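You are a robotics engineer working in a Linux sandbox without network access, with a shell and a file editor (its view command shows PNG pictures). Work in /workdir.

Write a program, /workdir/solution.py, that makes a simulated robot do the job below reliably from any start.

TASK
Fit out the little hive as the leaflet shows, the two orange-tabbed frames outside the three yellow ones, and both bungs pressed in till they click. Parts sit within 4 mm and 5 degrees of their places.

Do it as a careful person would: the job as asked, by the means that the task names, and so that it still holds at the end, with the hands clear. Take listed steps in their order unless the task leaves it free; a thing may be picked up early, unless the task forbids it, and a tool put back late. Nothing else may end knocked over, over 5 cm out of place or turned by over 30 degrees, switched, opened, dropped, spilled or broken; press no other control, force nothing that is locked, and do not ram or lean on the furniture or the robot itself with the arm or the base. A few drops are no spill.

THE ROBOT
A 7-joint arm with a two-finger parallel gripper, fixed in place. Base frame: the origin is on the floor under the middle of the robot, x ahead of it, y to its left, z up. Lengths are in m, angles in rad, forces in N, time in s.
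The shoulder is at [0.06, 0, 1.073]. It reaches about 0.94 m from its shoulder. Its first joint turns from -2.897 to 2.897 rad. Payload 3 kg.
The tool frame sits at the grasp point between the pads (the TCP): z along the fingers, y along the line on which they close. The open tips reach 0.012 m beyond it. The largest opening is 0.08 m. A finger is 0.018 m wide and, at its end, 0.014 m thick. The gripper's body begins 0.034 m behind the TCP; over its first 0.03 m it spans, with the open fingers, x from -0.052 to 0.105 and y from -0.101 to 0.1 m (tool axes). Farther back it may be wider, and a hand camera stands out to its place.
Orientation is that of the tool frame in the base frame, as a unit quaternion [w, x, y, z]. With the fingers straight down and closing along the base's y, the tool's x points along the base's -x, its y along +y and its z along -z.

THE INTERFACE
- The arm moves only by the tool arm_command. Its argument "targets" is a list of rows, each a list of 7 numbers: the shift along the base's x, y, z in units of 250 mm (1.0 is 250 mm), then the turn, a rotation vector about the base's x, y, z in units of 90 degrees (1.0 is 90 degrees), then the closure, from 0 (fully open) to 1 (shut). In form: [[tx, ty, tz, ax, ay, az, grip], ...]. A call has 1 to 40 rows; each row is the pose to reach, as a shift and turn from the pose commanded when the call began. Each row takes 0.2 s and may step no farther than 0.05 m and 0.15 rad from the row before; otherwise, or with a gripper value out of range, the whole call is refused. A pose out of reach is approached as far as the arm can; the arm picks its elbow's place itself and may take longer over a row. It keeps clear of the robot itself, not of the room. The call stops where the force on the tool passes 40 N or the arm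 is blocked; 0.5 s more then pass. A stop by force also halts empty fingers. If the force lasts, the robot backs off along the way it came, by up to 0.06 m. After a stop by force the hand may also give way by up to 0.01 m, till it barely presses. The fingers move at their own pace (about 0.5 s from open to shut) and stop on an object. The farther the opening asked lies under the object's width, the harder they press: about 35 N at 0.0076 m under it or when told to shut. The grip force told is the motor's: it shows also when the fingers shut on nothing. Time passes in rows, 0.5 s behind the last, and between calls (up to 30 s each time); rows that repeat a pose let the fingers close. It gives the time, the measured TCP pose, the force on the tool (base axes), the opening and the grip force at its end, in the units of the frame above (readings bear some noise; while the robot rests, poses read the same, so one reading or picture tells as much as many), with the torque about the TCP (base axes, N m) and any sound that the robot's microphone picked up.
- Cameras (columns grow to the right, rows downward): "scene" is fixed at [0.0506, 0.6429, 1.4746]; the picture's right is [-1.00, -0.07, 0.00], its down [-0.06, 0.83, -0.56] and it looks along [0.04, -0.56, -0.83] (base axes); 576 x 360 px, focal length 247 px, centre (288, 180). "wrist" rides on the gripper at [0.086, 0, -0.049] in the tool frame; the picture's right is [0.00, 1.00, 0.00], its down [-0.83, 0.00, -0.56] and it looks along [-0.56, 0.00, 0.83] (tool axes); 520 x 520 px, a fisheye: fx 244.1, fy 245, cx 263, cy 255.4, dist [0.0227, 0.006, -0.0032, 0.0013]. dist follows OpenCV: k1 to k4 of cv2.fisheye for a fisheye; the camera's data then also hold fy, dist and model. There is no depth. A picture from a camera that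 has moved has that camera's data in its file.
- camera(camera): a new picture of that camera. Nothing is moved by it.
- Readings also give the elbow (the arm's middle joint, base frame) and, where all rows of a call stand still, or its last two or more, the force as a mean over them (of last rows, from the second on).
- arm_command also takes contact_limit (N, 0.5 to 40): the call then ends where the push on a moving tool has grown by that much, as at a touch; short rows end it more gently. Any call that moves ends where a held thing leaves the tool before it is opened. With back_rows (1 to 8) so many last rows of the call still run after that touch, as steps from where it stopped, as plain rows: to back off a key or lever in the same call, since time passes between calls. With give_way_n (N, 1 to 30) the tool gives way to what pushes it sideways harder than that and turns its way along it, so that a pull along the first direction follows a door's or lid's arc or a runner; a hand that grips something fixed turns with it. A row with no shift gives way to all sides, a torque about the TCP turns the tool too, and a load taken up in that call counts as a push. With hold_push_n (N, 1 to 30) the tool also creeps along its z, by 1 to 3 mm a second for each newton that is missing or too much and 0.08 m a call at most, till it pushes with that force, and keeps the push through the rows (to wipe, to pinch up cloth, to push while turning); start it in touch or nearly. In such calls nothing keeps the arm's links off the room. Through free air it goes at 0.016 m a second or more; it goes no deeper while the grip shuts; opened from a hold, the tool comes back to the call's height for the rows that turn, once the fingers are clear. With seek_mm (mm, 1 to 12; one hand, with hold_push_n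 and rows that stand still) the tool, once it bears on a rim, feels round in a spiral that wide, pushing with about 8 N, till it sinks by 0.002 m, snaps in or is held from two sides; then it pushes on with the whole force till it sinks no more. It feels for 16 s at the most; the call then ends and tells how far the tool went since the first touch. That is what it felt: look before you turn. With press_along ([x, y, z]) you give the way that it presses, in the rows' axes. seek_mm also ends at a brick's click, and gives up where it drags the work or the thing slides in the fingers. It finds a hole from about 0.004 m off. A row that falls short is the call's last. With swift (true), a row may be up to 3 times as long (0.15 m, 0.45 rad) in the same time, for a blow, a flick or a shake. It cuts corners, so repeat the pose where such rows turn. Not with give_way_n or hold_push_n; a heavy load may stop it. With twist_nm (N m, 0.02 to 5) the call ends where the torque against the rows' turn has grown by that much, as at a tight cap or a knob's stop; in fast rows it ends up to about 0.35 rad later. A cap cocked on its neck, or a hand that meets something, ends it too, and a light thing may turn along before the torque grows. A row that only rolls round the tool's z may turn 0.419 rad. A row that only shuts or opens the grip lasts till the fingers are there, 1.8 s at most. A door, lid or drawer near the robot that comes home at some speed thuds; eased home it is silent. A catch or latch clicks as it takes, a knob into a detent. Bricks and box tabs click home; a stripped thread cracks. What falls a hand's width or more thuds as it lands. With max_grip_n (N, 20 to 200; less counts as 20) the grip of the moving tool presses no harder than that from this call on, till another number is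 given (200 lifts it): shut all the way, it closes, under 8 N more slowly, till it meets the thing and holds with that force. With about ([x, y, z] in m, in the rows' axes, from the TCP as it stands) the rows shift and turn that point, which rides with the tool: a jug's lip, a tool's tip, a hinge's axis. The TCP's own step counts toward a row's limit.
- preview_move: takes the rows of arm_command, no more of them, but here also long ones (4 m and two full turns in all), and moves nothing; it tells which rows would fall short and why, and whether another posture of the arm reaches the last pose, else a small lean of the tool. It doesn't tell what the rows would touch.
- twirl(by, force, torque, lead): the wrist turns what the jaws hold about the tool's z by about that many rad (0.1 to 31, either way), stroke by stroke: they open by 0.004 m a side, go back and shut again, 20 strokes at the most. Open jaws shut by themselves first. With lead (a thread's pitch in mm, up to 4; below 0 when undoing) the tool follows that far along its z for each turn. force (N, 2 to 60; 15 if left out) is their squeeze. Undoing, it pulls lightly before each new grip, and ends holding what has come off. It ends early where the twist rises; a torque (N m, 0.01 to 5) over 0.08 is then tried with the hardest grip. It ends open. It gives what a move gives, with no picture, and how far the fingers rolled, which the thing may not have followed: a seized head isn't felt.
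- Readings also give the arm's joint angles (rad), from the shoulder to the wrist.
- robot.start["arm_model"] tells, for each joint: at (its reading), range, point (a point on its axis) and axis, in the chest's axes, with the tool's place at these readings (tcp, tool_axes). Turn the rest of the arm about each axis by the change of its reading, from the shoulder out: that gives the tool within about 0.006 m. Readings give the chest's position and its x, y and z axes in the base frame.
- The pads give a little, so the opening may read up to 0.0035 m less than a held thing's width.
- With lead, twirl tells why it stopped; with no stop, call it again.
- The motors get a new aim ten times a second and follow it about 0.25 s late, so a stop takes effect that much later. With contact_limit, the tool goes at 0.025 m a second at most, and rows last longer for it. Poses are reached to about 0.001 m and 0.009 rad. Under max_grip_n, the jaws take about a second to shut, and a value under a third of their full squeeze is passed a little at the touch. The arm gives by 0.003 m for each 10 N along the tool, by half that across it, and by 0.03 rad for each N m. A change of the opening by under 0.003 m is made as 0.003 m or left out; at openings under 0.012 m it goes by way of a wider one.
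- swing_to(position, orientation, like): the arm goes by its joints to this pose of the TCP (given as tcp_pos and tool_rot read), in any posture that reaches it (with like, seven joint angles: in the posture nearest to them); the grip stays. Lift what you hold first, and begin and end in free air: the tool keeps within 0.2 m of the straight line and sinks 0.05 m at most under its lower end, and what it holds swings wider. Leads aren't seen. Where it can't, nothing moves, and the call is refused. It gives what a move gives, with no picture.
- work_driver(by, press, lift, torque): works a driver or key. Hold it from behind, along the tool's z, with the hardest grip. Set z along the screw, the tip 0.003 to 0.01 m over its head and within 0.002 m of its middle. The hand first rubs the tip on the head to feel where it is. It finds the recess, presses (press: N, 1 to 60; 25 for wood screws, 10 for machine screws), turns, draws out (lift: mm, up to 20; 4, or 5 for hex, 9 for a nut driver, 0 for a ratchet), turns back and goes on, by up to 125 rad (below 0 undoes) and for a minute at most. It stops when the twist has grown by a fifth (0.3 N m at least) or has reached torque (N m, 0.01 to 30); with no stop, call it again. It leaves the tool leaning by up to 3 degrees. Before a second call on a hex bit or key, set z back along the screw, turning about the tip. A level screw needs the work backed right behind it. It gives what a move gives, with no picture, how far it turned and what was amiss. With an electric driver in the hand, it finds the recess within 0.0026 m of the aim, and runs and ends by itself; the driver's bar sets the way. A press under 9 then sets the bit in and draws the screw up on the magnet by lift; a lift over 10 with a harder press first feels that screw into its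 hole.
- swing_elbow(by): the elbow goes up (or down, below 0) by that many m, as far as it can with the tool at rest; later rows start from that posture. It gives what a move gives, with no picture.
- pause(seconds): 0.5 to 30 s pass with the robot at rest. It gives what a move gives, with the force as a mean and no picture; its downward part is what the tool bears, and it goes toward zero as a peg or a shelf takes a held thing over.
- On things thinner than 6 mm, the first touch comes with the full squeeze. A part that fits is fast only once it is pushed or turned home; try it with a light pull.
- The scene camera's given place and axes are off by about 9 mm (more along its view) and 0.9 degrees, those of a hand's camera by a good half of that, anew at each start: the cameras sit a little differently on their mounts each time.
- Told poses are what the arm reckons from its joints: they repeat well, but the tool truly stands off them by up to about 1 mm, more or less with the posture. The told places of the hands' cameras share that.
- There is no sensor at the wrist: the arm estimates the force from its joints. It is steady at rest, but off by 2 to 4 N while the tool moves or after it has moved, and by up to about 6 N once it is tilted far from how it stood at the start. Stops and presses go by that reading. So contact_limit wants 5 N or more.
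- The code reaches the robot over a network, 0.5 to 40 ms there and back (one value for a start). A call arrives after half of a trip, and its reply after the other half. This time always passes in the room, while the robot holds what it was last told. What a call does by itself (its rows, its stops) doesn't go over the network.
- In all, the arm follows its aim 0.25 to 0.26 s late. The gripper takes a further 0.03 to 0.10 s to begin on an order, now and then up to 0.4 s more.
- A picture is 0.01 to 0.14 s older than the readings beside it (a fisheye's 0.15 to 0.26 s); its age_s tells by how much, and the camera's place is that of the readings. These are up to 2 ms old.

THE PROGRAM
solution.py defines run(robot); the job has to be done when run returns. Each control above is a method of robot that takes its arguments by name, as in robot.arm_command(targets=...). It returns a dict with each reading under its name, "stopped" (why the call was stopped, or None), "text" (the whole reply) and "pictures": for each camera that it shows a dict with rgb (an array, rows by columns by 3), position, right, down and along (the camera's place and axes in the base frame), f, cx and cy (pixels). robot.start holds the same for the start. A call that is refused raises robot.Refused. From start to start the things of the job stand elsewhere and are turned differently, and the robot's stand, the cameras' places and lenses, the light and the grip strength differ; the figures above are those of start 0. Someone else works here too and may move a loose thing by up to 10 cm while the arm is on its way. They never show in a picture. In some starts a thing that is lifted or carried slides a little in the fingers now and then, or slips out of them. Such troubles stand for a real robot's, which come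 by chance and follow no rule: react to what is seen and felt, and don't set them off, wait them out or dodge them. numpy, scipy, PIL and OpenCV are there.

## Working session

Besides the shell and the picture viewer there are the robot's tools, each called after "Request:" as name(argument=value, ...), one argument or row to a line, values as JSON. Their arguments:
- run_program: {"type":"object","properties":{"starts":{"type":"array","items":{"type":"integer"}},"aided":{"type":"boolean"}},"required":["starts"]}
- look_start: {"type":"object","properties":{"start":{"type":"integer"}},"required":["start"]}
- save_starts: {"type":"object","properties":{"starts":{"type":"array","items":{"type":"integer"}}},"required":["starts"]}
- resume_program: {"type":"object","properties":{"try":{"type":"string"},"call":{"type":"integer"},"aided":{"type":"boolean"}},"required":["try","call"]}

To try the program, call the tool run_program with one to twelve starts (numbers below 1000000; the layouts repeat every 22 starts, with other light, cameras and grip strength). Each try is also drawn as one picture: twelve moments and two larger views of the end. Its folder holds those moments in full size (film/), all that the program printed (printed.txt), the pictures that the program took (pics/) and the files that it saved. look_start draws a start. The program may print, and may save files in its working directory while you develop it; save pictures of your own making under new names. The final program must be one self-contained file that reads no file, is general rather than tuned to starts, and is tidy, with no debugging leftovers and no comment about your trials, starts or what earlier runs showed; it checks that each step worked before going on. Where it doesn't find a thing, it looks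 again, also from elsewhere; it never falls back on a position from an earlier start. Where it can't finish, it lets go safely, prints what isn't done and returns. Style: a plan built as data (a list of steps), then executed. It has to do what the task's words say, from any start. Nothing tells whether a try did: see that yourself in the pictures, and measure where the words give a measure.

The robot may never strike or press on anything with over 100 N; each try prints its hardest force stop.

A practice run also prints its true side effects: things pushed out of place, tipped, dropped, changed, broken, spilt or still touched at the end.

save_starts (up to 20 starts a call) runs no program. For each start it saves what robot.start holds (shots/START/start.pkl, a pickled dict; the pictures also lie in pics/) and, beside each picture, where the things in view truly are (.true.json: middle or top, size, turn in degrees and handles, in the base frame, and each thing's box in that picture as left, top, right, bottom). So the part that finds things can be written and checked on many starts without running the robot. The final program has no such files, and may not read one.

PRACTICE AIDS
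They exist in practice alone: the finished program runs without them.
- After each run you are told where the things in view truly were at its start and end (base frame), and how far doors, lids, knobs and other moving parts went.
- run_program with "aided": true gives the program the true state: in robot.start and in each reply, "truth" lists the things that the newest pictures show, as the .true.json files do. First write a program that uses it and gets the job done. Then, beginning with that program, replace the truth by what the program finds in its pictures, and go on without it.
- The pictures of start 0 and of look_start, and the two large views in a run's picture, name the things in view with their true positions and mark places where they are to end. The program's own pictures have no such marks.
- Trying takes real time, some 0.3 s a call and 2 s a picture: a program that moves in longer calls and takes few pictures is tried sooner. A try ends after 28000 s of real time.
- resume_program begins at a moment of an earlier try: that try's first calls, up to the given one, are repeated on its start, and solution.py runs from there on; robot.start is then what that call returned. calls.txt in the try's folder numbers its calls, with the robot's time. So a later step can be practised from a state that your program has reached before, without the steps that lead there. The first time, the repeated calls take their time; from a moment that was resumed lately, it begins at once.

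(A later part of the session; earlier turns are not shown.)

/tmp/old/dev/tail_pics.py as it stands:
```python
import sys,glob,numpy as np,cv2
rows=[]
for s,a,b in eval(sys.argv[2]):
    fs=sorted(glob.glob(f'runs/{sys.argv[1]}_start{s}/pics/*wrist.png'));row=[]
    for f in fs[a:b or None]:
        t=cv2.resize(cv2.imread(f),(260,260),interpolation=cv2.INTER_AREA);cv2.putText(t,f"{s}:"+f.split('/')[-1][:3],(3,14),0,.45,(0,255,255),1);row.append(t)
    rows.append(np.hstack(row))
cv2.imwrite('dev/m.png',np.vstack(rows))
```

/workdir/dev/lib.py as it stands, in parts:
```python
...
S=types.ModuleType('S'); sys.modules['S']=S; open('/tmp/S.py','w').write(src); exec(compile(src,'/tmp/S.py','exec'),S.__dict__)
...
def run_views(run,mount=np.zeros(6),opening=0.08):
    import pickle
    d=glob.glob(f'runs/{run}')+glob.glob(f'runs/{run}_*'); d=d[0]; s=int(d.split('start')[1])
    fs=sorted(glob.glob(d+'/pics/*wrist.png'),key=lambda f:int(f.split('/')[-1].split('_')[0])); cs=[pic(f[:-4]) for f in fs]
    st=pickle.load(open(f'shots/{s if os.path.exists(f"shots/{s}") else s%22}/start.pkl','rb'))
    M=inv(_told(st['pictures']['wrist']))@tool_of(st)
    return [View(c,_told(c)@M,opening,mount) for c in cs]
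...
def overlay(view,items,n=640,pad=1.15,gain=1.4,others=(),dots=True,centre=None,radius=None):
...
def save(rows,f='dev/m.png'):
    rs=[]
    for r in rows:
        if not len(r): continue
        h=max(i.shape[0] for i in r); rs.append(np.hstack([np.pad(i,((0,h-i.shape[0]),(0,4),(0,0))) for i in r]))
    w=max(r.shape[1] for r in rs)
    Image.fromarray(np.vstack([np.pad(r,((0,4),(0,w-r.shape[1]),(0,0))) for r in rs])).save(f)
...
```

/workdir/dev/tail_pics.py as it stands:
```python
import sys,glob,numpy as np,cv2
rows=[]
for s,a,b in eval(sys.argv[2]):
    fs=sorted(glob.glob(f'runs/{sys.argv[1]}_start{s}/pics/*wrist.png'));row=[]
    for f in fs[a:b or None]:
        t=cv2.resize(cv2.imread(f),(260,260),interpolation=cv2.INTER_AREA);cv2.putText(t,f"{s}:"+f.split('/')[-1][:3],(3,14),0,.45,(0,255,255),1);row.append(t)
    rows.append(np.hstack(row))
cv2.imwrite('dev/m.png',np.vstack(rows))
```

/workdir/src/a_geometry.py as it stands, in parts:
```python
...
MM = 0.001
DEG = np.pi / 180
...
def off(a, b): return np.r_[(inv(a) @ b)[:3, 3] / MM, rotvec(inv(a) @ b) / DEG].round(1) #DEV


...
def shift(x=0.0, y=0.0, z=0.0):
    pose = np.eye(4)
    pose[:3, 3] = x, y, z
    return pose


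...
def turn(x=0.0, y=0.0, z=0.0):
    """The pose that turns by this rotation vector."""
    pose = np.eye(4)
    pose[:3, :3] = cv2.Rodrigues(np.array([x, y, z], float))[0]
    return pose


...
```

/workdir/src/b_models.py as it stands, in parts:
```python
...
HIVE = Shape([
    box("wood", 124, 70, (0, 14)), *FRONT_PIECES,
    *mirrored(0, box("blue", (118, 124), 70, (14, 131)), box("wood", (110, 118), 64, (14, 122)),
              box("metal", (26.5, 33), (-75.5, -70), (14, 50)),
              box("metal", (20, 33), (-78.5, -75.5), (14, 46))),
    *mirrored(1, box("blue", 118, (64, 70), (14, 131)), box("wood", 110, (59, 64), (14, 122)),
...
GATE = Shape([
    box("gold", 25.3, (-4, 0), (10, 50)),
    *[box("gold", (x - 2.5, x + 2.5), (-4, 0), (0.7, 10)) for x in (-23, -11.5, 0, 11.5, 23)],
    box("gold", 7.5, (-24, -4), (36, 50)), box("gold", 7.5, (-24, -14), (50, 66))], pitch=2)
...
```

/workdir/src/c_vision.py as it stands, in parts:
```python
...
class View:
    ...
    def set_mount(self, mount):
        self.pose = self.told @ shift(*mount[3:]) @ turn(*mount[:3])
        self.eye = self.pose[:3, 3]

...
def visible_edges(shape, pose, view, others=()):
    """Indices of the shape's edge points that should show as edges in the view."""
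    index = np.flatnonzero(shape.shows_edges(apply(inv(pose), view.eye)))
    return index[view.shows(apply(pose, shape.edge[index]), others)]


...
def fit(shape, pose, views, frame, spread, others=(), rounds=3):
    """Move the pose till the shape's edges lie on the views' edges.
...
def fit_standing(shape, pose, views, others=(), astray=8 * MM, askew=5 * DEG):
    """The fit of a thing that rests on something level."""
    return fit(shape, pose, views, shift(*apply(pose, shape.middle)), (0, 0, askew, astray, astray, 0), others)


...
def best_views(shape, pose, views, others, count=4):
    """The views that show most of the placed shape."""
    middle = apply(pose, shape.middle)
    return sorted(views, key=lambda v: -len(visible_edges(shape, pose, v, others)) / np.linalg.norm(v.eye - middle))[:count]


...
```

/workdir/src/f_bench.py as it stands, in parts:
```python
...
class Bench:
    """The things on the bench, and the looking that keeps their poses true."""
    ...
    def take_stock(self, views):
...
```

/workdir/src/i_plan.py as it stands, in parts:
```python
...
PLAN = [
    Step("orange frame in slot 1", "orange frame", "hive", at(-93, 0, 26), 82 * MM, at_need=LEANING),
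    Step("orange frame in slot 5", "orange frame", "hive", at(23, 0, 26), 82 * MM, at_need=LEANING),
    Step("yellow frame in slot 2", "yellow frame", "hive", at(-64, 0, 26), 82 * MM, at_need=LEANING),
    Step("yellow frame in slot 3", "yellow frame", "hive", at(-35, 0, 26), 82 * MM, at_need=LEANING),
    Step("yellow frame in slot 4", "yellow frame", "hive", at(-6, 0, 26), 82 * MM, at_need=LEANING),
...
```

View /workdir/dev/m.png

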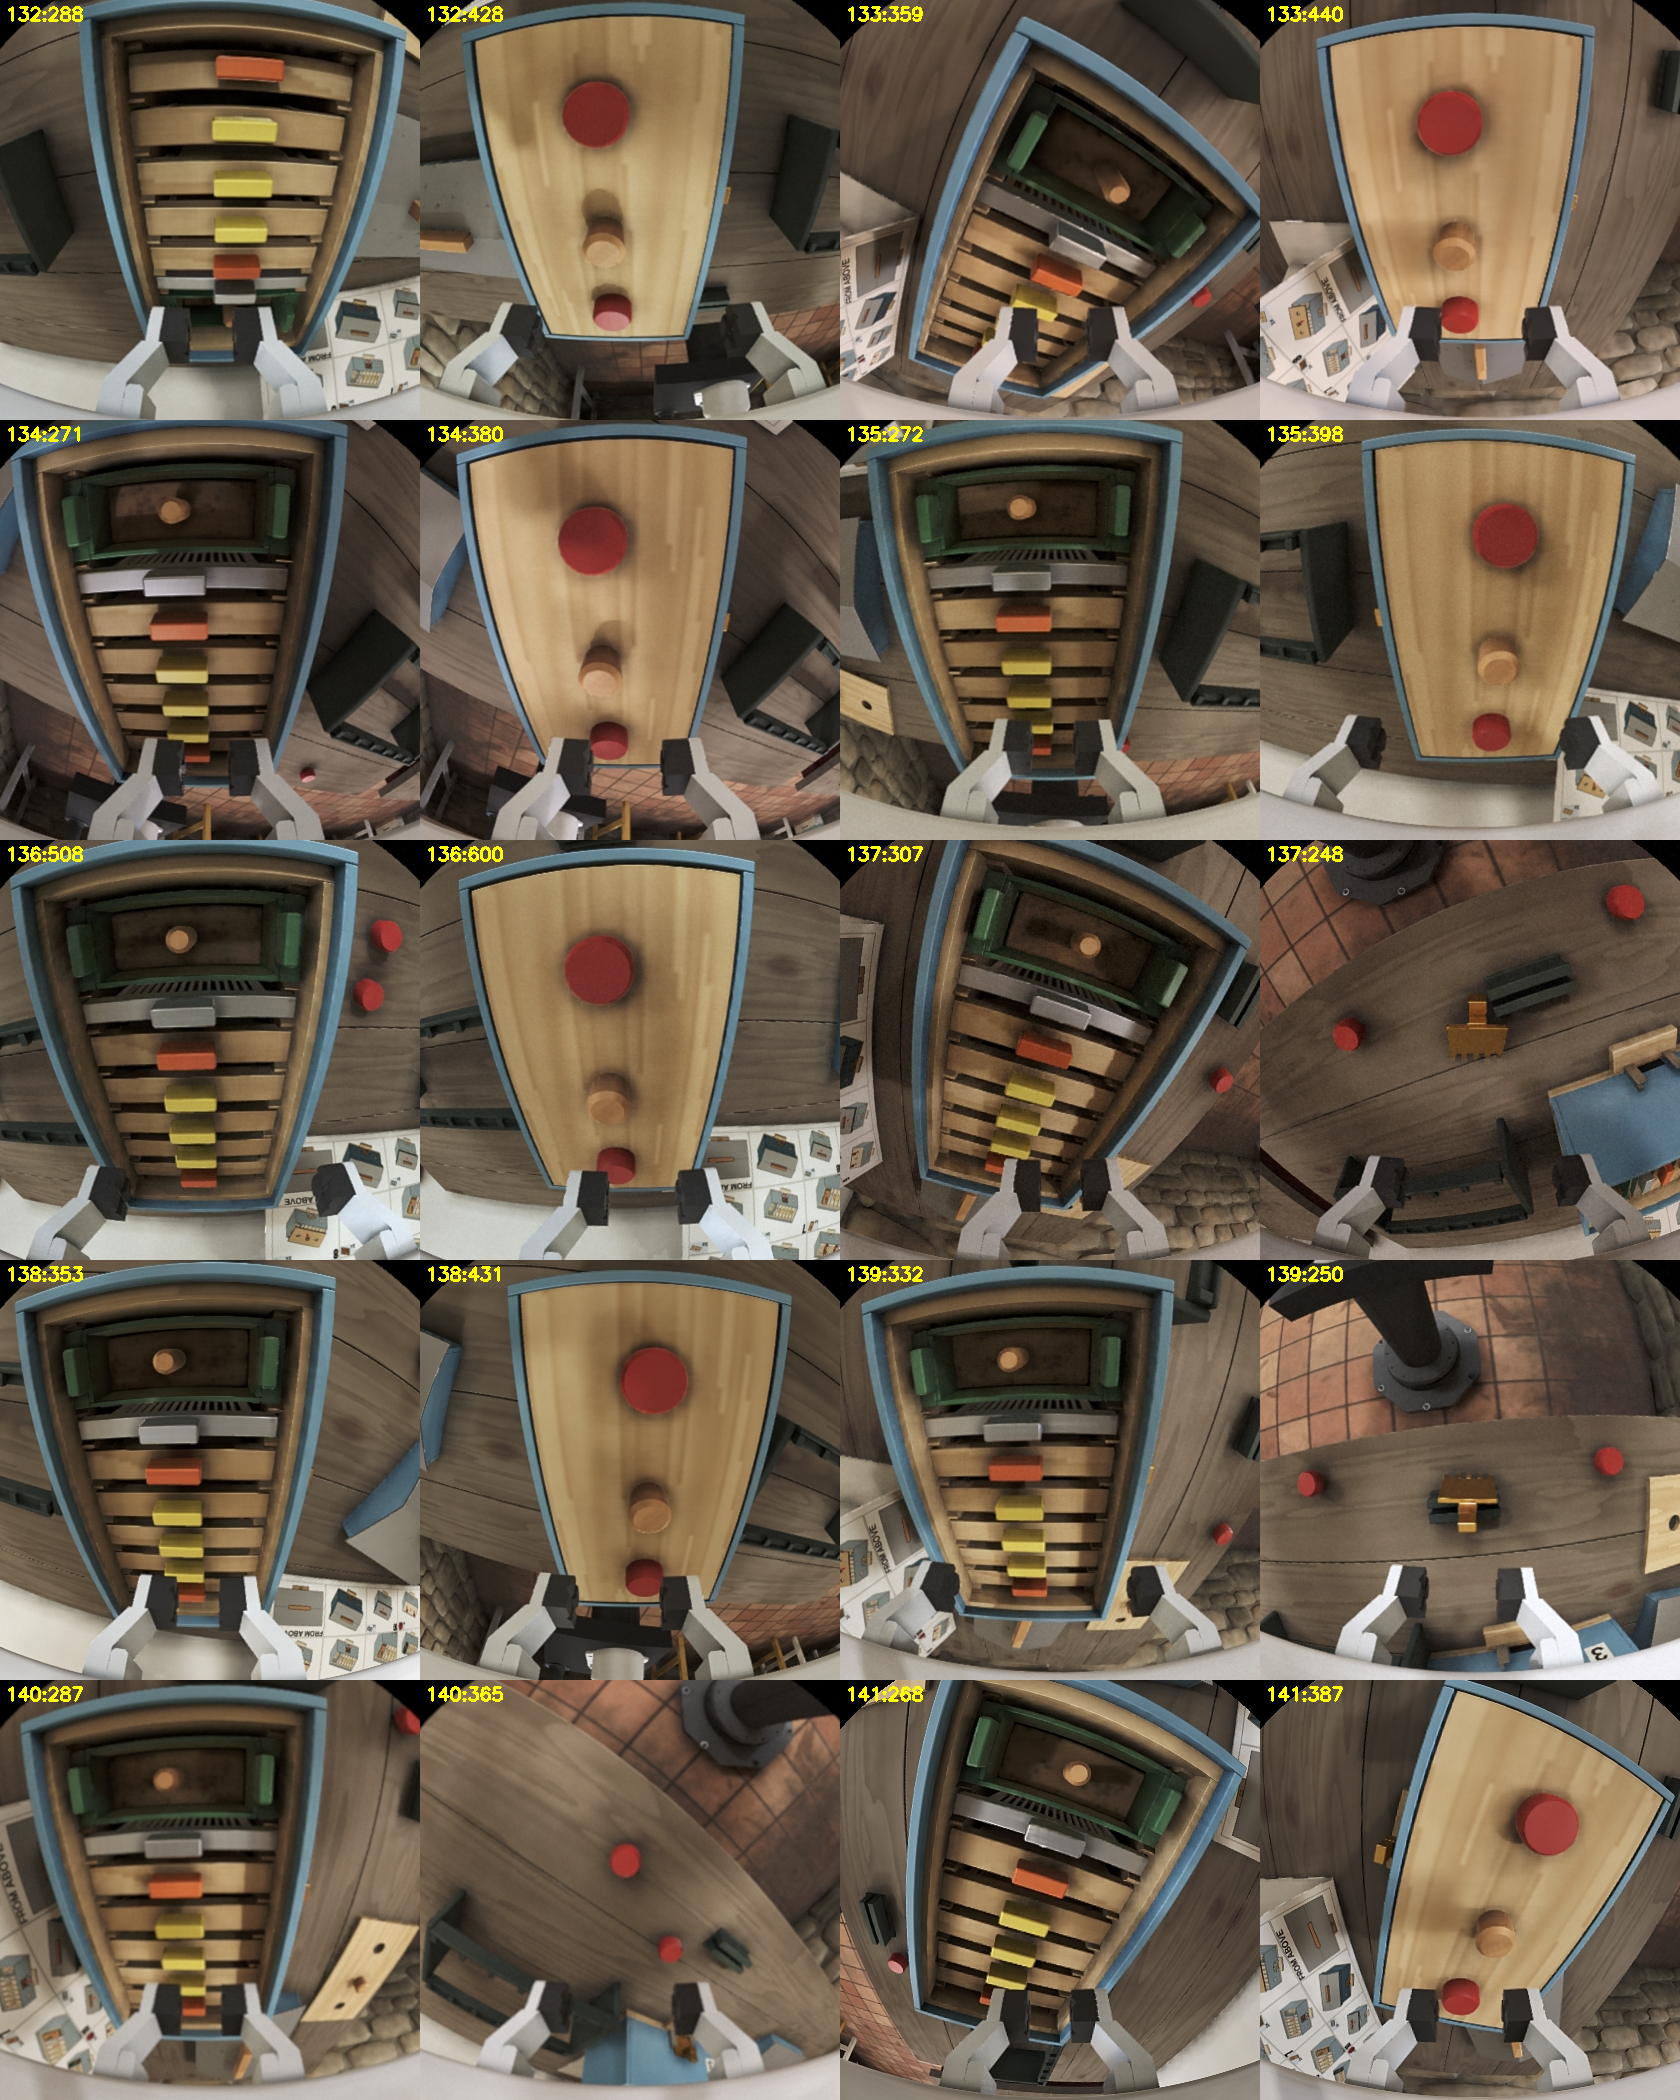

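```bash
cd /workdir; python3 dev/tail_pics.py 048 '[(137,-9,-1),(139,-9,-1),(140,-9,-1),(135,-17,-9),(135,-9,-1)]'; cat runs/048_start135/printed.txt; ls runs/048_start135; python3 - <<'E'
L=[l.split() for l in open('/workdir/runs/048_start135/calls.txt')]
print(' '.join(f"{l[0]}:{l[1]}{l[3][0]}" for l in L[255:345]))
E
```

```text
roof on top: the roof is no longer where it was
The hive is fitted out.
calls.txt
film
film.png
pics
printed.txt
solution.py
256:522.6a 257:524.1a 258:530.0a 259:530.0c 260:531.0a 261:531.9a 262:533.0a 263:535.5a 264:537.5a 265:538.8a 266:539.9a 267:539.9c 268:542.4a 269:544.9s 270:546.6a 271:546.6c 272:547.6a 273:548.5a 274:555.2a 275:558.3a 276:559.8a 277:562.4a 278:567.3a 279:570.6a 280:570.6c 281:571.7a 282:572.6a 283:574.7a 284:576.8a 285:580.4a 286:582.1a 287:583.4a 288:584.5a 289:584.5c 290:586.7a 291:588.4s 292:590.1a 293:590.1c 294:591.1a 295:592.0a 296:598.7a 297:601.8a 298:603.3a 299:608.9a 300:608.9c 301:609.9a 302:610.8a 303:612.9a 304:614.8a 305:618.9a 306:620.8a 307:622.1a 308:623.2a 309:623.2c 310:624.5a 311:627.3s 312:628.9a 313:628.9c 314:629.6a 315:634.5s 316:636.1a 317:636.1c 318:637.1a 319:639.0s 320:640.7a 321:640.7c 322:641.7a 323:646.6s 324:648.4a 325:648.4c 326:649.5a 327:651.8s 328:653.5a 329:653.5c 330:658.4a 331:661.5a 332:661.5c 333:663.7a 334:664.6a 335:667.0s 336:668.5a 337:668.5c 338:671.3s 339:672.9a 340:672.9c 341:675.7s 342:677.2a 343:677.2c 344:679.7s 345:681.2a
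```

View /workdir/dev/m.png

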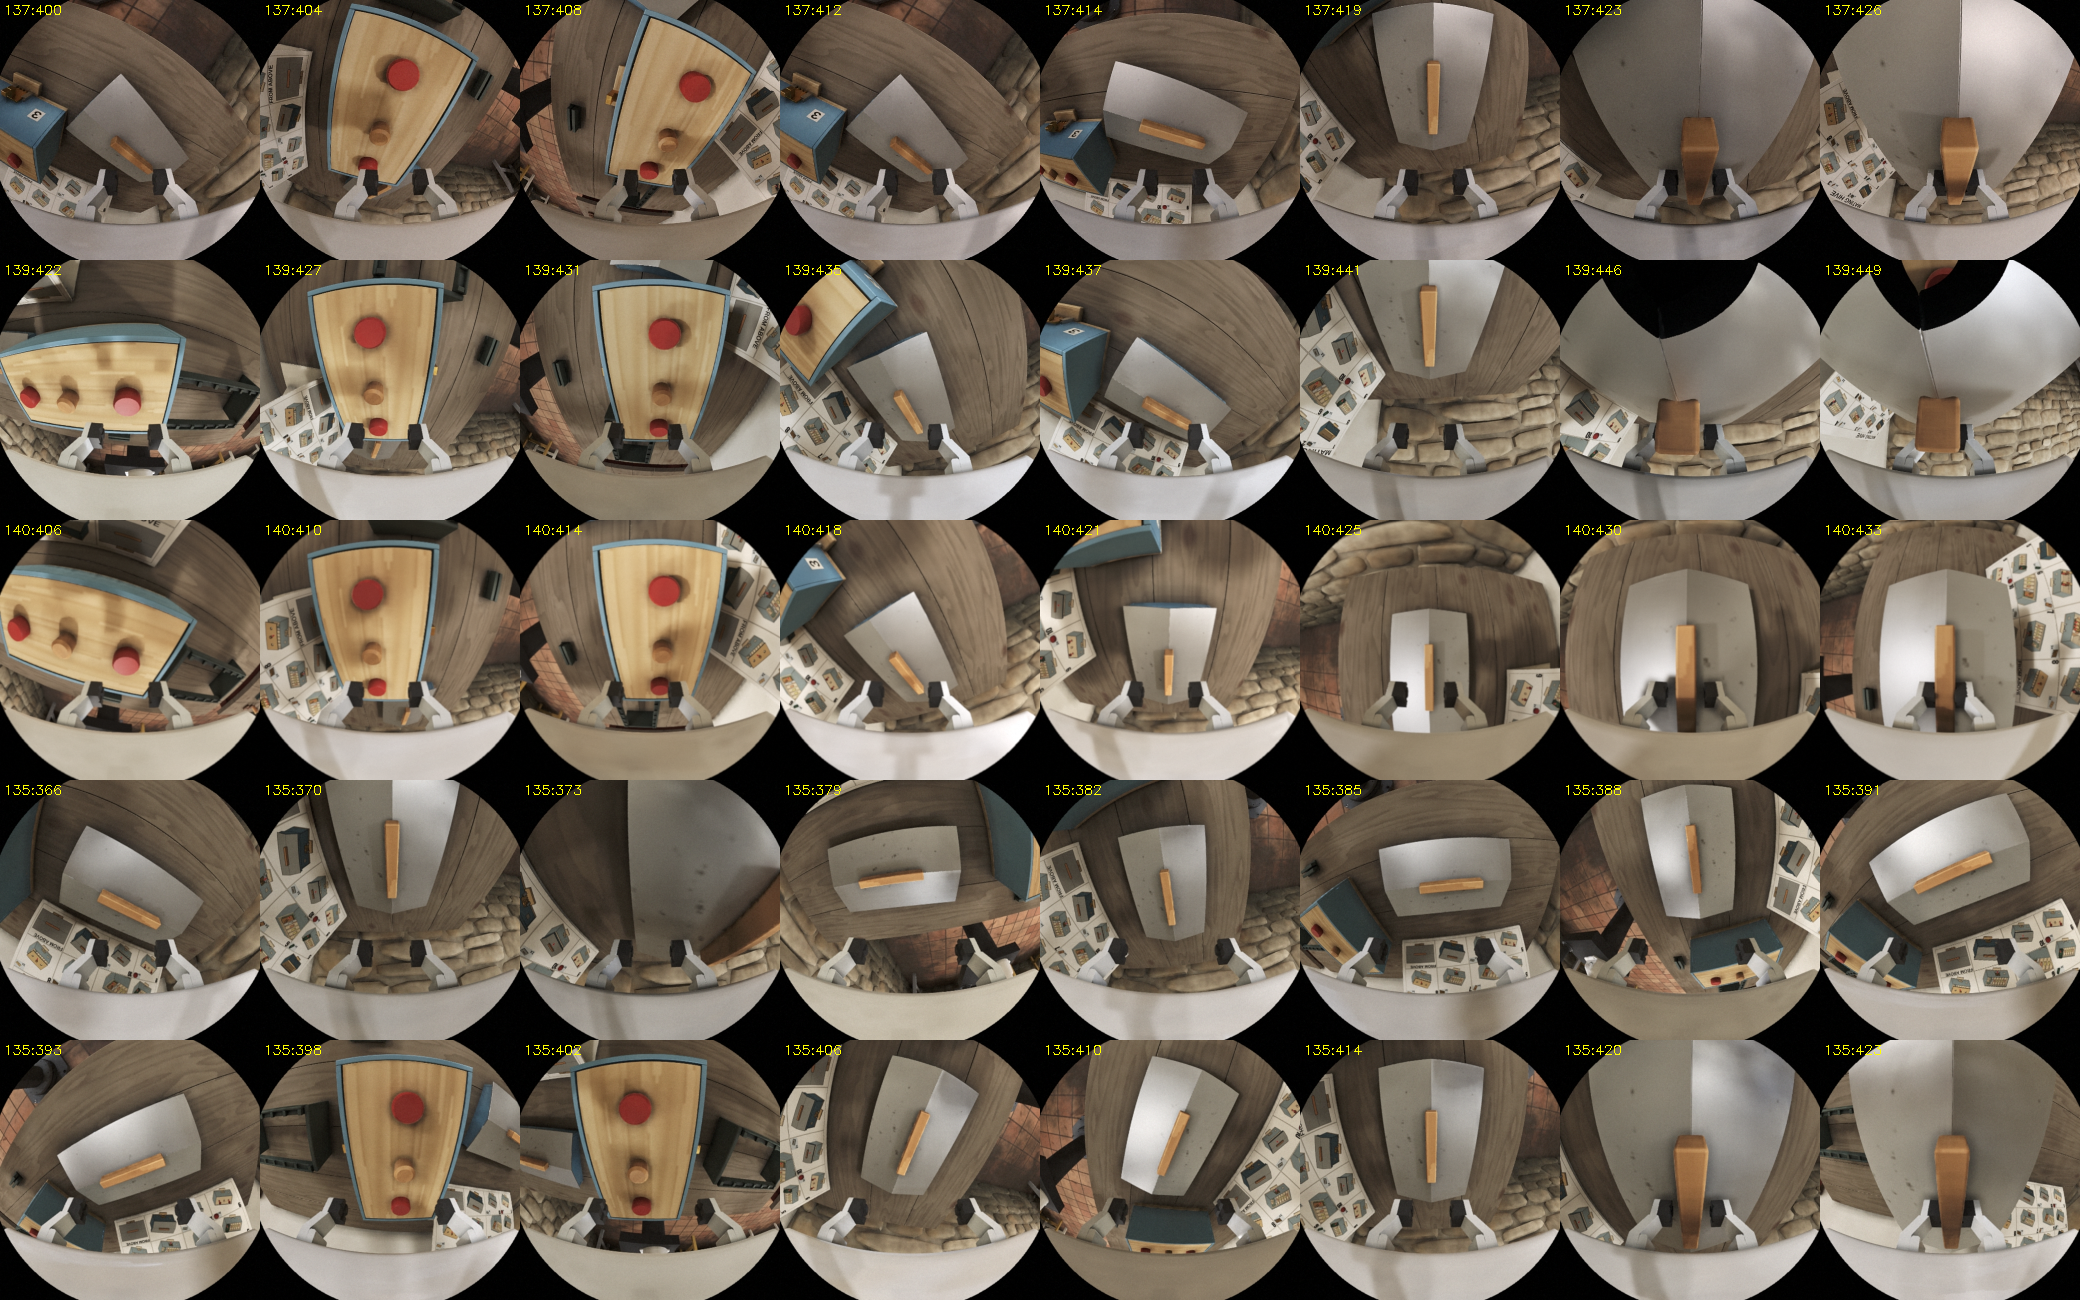

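```bash
cd /workdir; cat > dev/t_gate.py <<'E'
import sys;sys.path.insert(0,'/workdir/dev')
from lib import *
S.log=lambda *a:None
END={132:(0.76,0.25,-3),135:(0.753,0.116,8),138:(0.693,0.144,-164),141:(0.716,0.306,80)}
rows=[]
for s,(x,y,a) in END.items():
    V=run_views(f'048_start{s}')
    b=Bench(None);b.take_stock(V[1:10])
    for v in V: v.set_mount(b.mount)
    H=shift(x,y,0)@turn(z=a*DEG)@shift(*-HIVE.middle*(1,1,0));H[2,3]=b.table
    late=V[-26:]
    H=fit_standing(HIVE,H,best_views(HIVE,H,late[:-3],[]),[],3*MM,DEG)[0]
    seat=H@PLAN[8].seat
    n=[len(visible_edges(GATE,seat,v,[(HIVE,H)]))/np.linalg.norm(v.eye-seat[:3,3]) for v in late]
    pick=[late[i] for i in np.argsort(n)[::-1][:4]]
    p,q=fit(GATE,seat,pick,seat@shift(*GATE.middle),np.array([1.5*DEG]*3+[2*MM,2*MM,4*MM]),[(HIVE,H)])
    print(s,round(q,2),off(seat,p),flush=True)
    rows.append([overlay(v,[(GATE,seat)],n=360,pad=1.6,others=[(HIVE,H)]) for v in pick])
save(rows)
E
OMP_NUM_THREADS=1 python3 dev/t_gate.py
```

```text
132 0.72 [ 0.8 -1.2 -0.7  1.   0.3 -0. ]
135 0.58 [ 0.1 -1.2 -0.9  1.  -0.5  0.1]
138 0.66 [ 2.   0.4  0.1  3.7 -1.  -0.2]
141 0.62 [ 0.9 -0.7  0.4  2.3 -0.5  0.1]
```

View /workdir/dev/m.png

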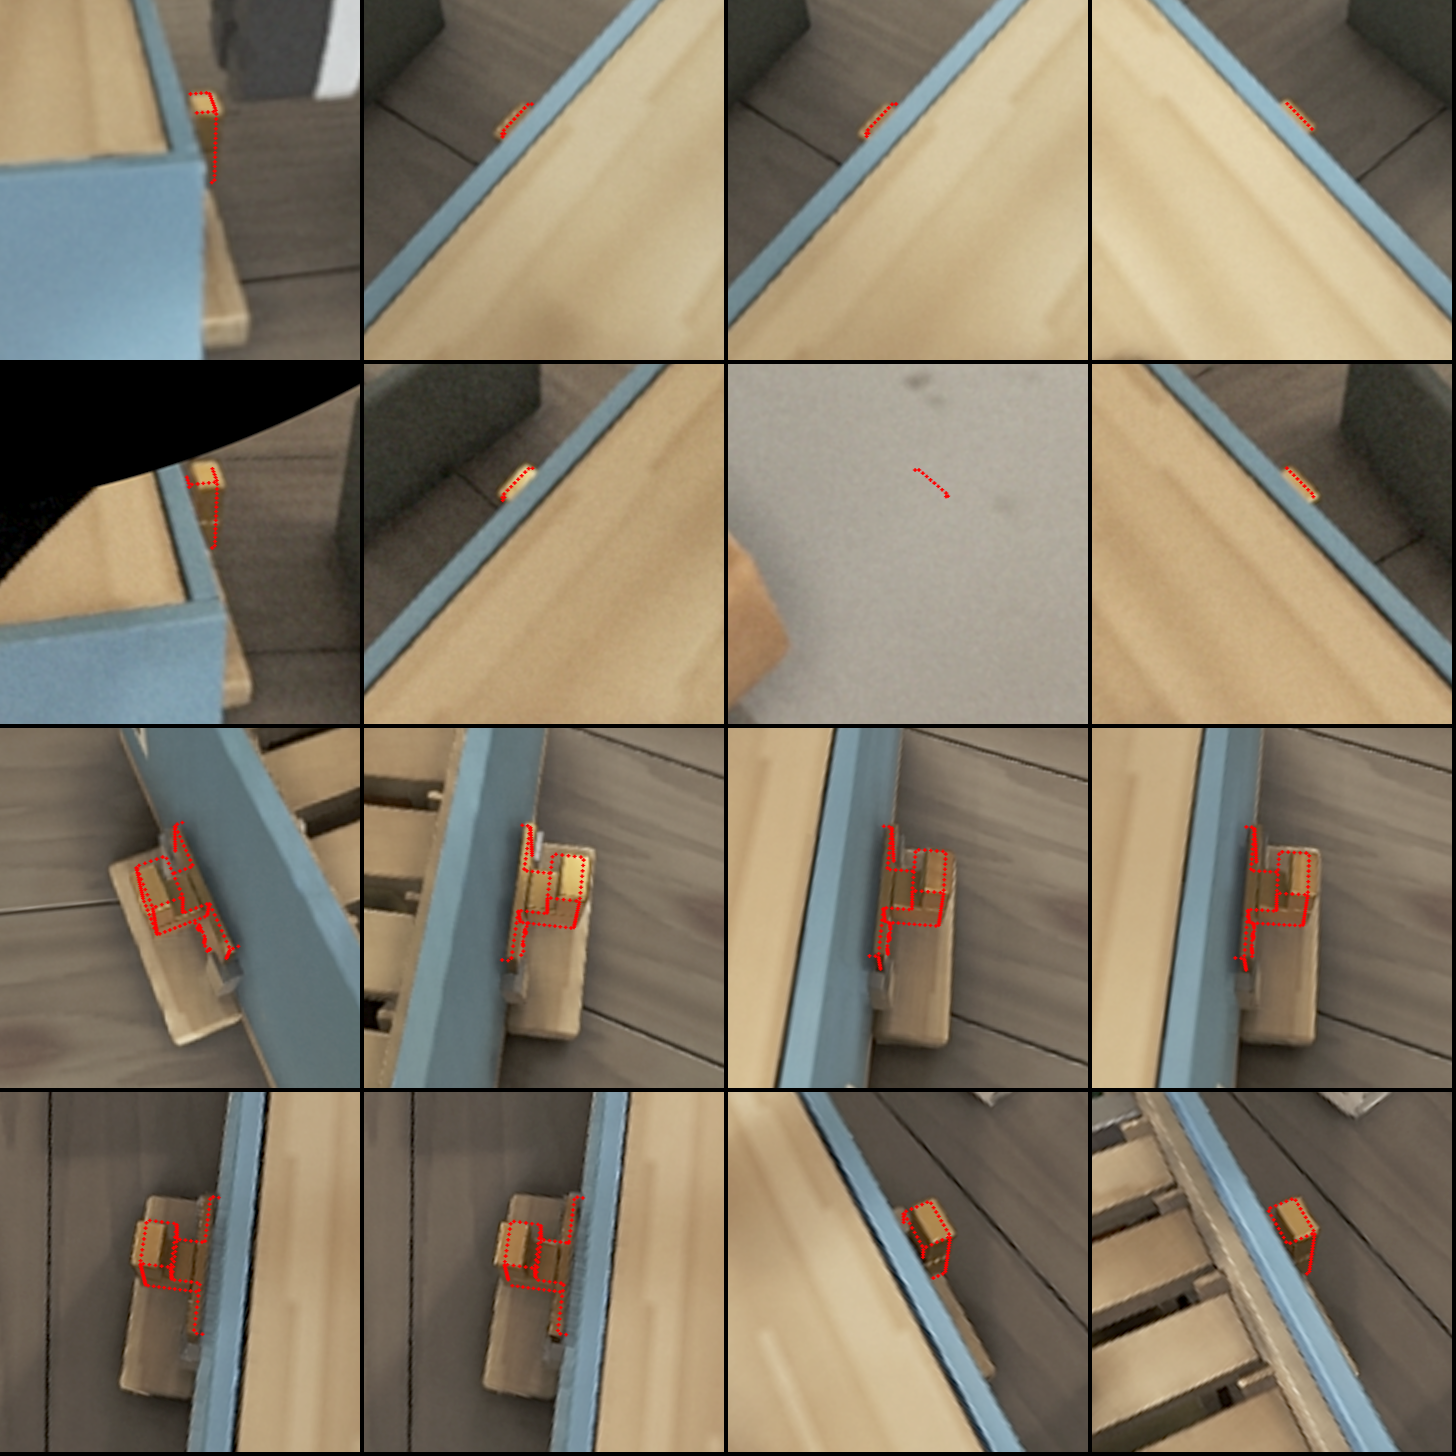

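```bash
cd /workdir; cat > solution.py <<'E'
def run(robot):
    print(robot.start.get("text"))
E
```

```text
(no output)
```

Request:
resume_program(
  try="048_start135",
  call=305,
)

```text
start 135: the program ran to its end; ended at 619 s after 0 calls; force stops 1, the hardest at 40 N; side effects: hive bung is still touched; picture: runs/049_start135/film.png
truly, at the start (base frame, m): hive box middle [0.751, 0.115, 0.805], turned 8.0 degrees; full comb frame middle [0.755, -0.174, 0.797], turned -90.0 degrees; wax sheet frame middle [0.755, -0.06, 0.797], turned -90.0 degrees; wax sheet frame middle [0.755, -0.136, 0.797], turned -90.0 degrees; wax sheet frame middle [0.755, -0.25, 0.797], turned -90.0 degrees; full comb frame middle [0.755, -0.212, 0.797], turned -90.0 degrees; queen excluder grid middle [0.755, -0.098, 0.794], turned -90.0 degrees; green feeder middle [0.63, -0.141, 0.766], turned 35.0 degrees; cork float middle [0.535, -0.27, 0.763], turned -157.0 degrees; entrance gate middle [0.539, 0.174, 0.752], turned -11.0 degrees; crown board middle [0.555, 0.471, 0.754], turned 77.0 degrees; hive roof middle [0.746, 0.448, 0.777], turned -91.0 degrees; red bung middle [0.482, 0.064, 0.751], turned -96.0 degrees; red bung middle [0.532, -0.025, 0.751], turned -148.0 degrees
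truly, at the end (base frame, m): hive box middle [0.753, 0.116, 0.805], turned 8.0 degrees; crown board middle [0.75, 0.132, 0.876], turned 8.0 degrees; hive roof middle [0.746, 0.448, 0.777], turned -91.0 degrees; red bung middle [0.68, 0.122, 0.874], turned -89.0 degrees; red bung middle [0.819, 0.141, 0.874], turned -141.0 degrees; hive leaflet middle [0.977, 0.456, 0.873], turned -94.0 degrees
time_s: 618.9
tcp_pos: [0.8188, 0.1412, 0.8837]
tool_rot: [0.0, 0.661, 0.751, 0.004]
force: [-1.7, -0.5, 6.1]
wrist_torque: [0.31, -0.06, -0.03]
gripper_width: 0.0284
grip_force: 45.2
joint angles: [0.161, 0.939, 0.037, 1.112, -0.03, 1.086, 1.639]
elbow: [0.3589, 0.0511, 1.1929]
joints allow a turn about the tool's z of: [0.524, -5.585]
chest position: [-0.0003, -0.0001, 1.073]
chest axes: [[1.0, 0.0, 0.0002], [0.0, 1.0, 0.0], [-0.0002, 0.0, 1.0]]
heard: snap
stops so far: 1, the hardest at 40 N
stopped in row 17: the force on the tool changed by as much as was asked; the commanded pose now lies on the row's line, as far along as the tool got
```

```bash
cd /workdir; cp /tmp/solution_final2.py solution.py; cmp solution.py runs/048_start135/solution.py && echo restored
```

```text
restored
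```

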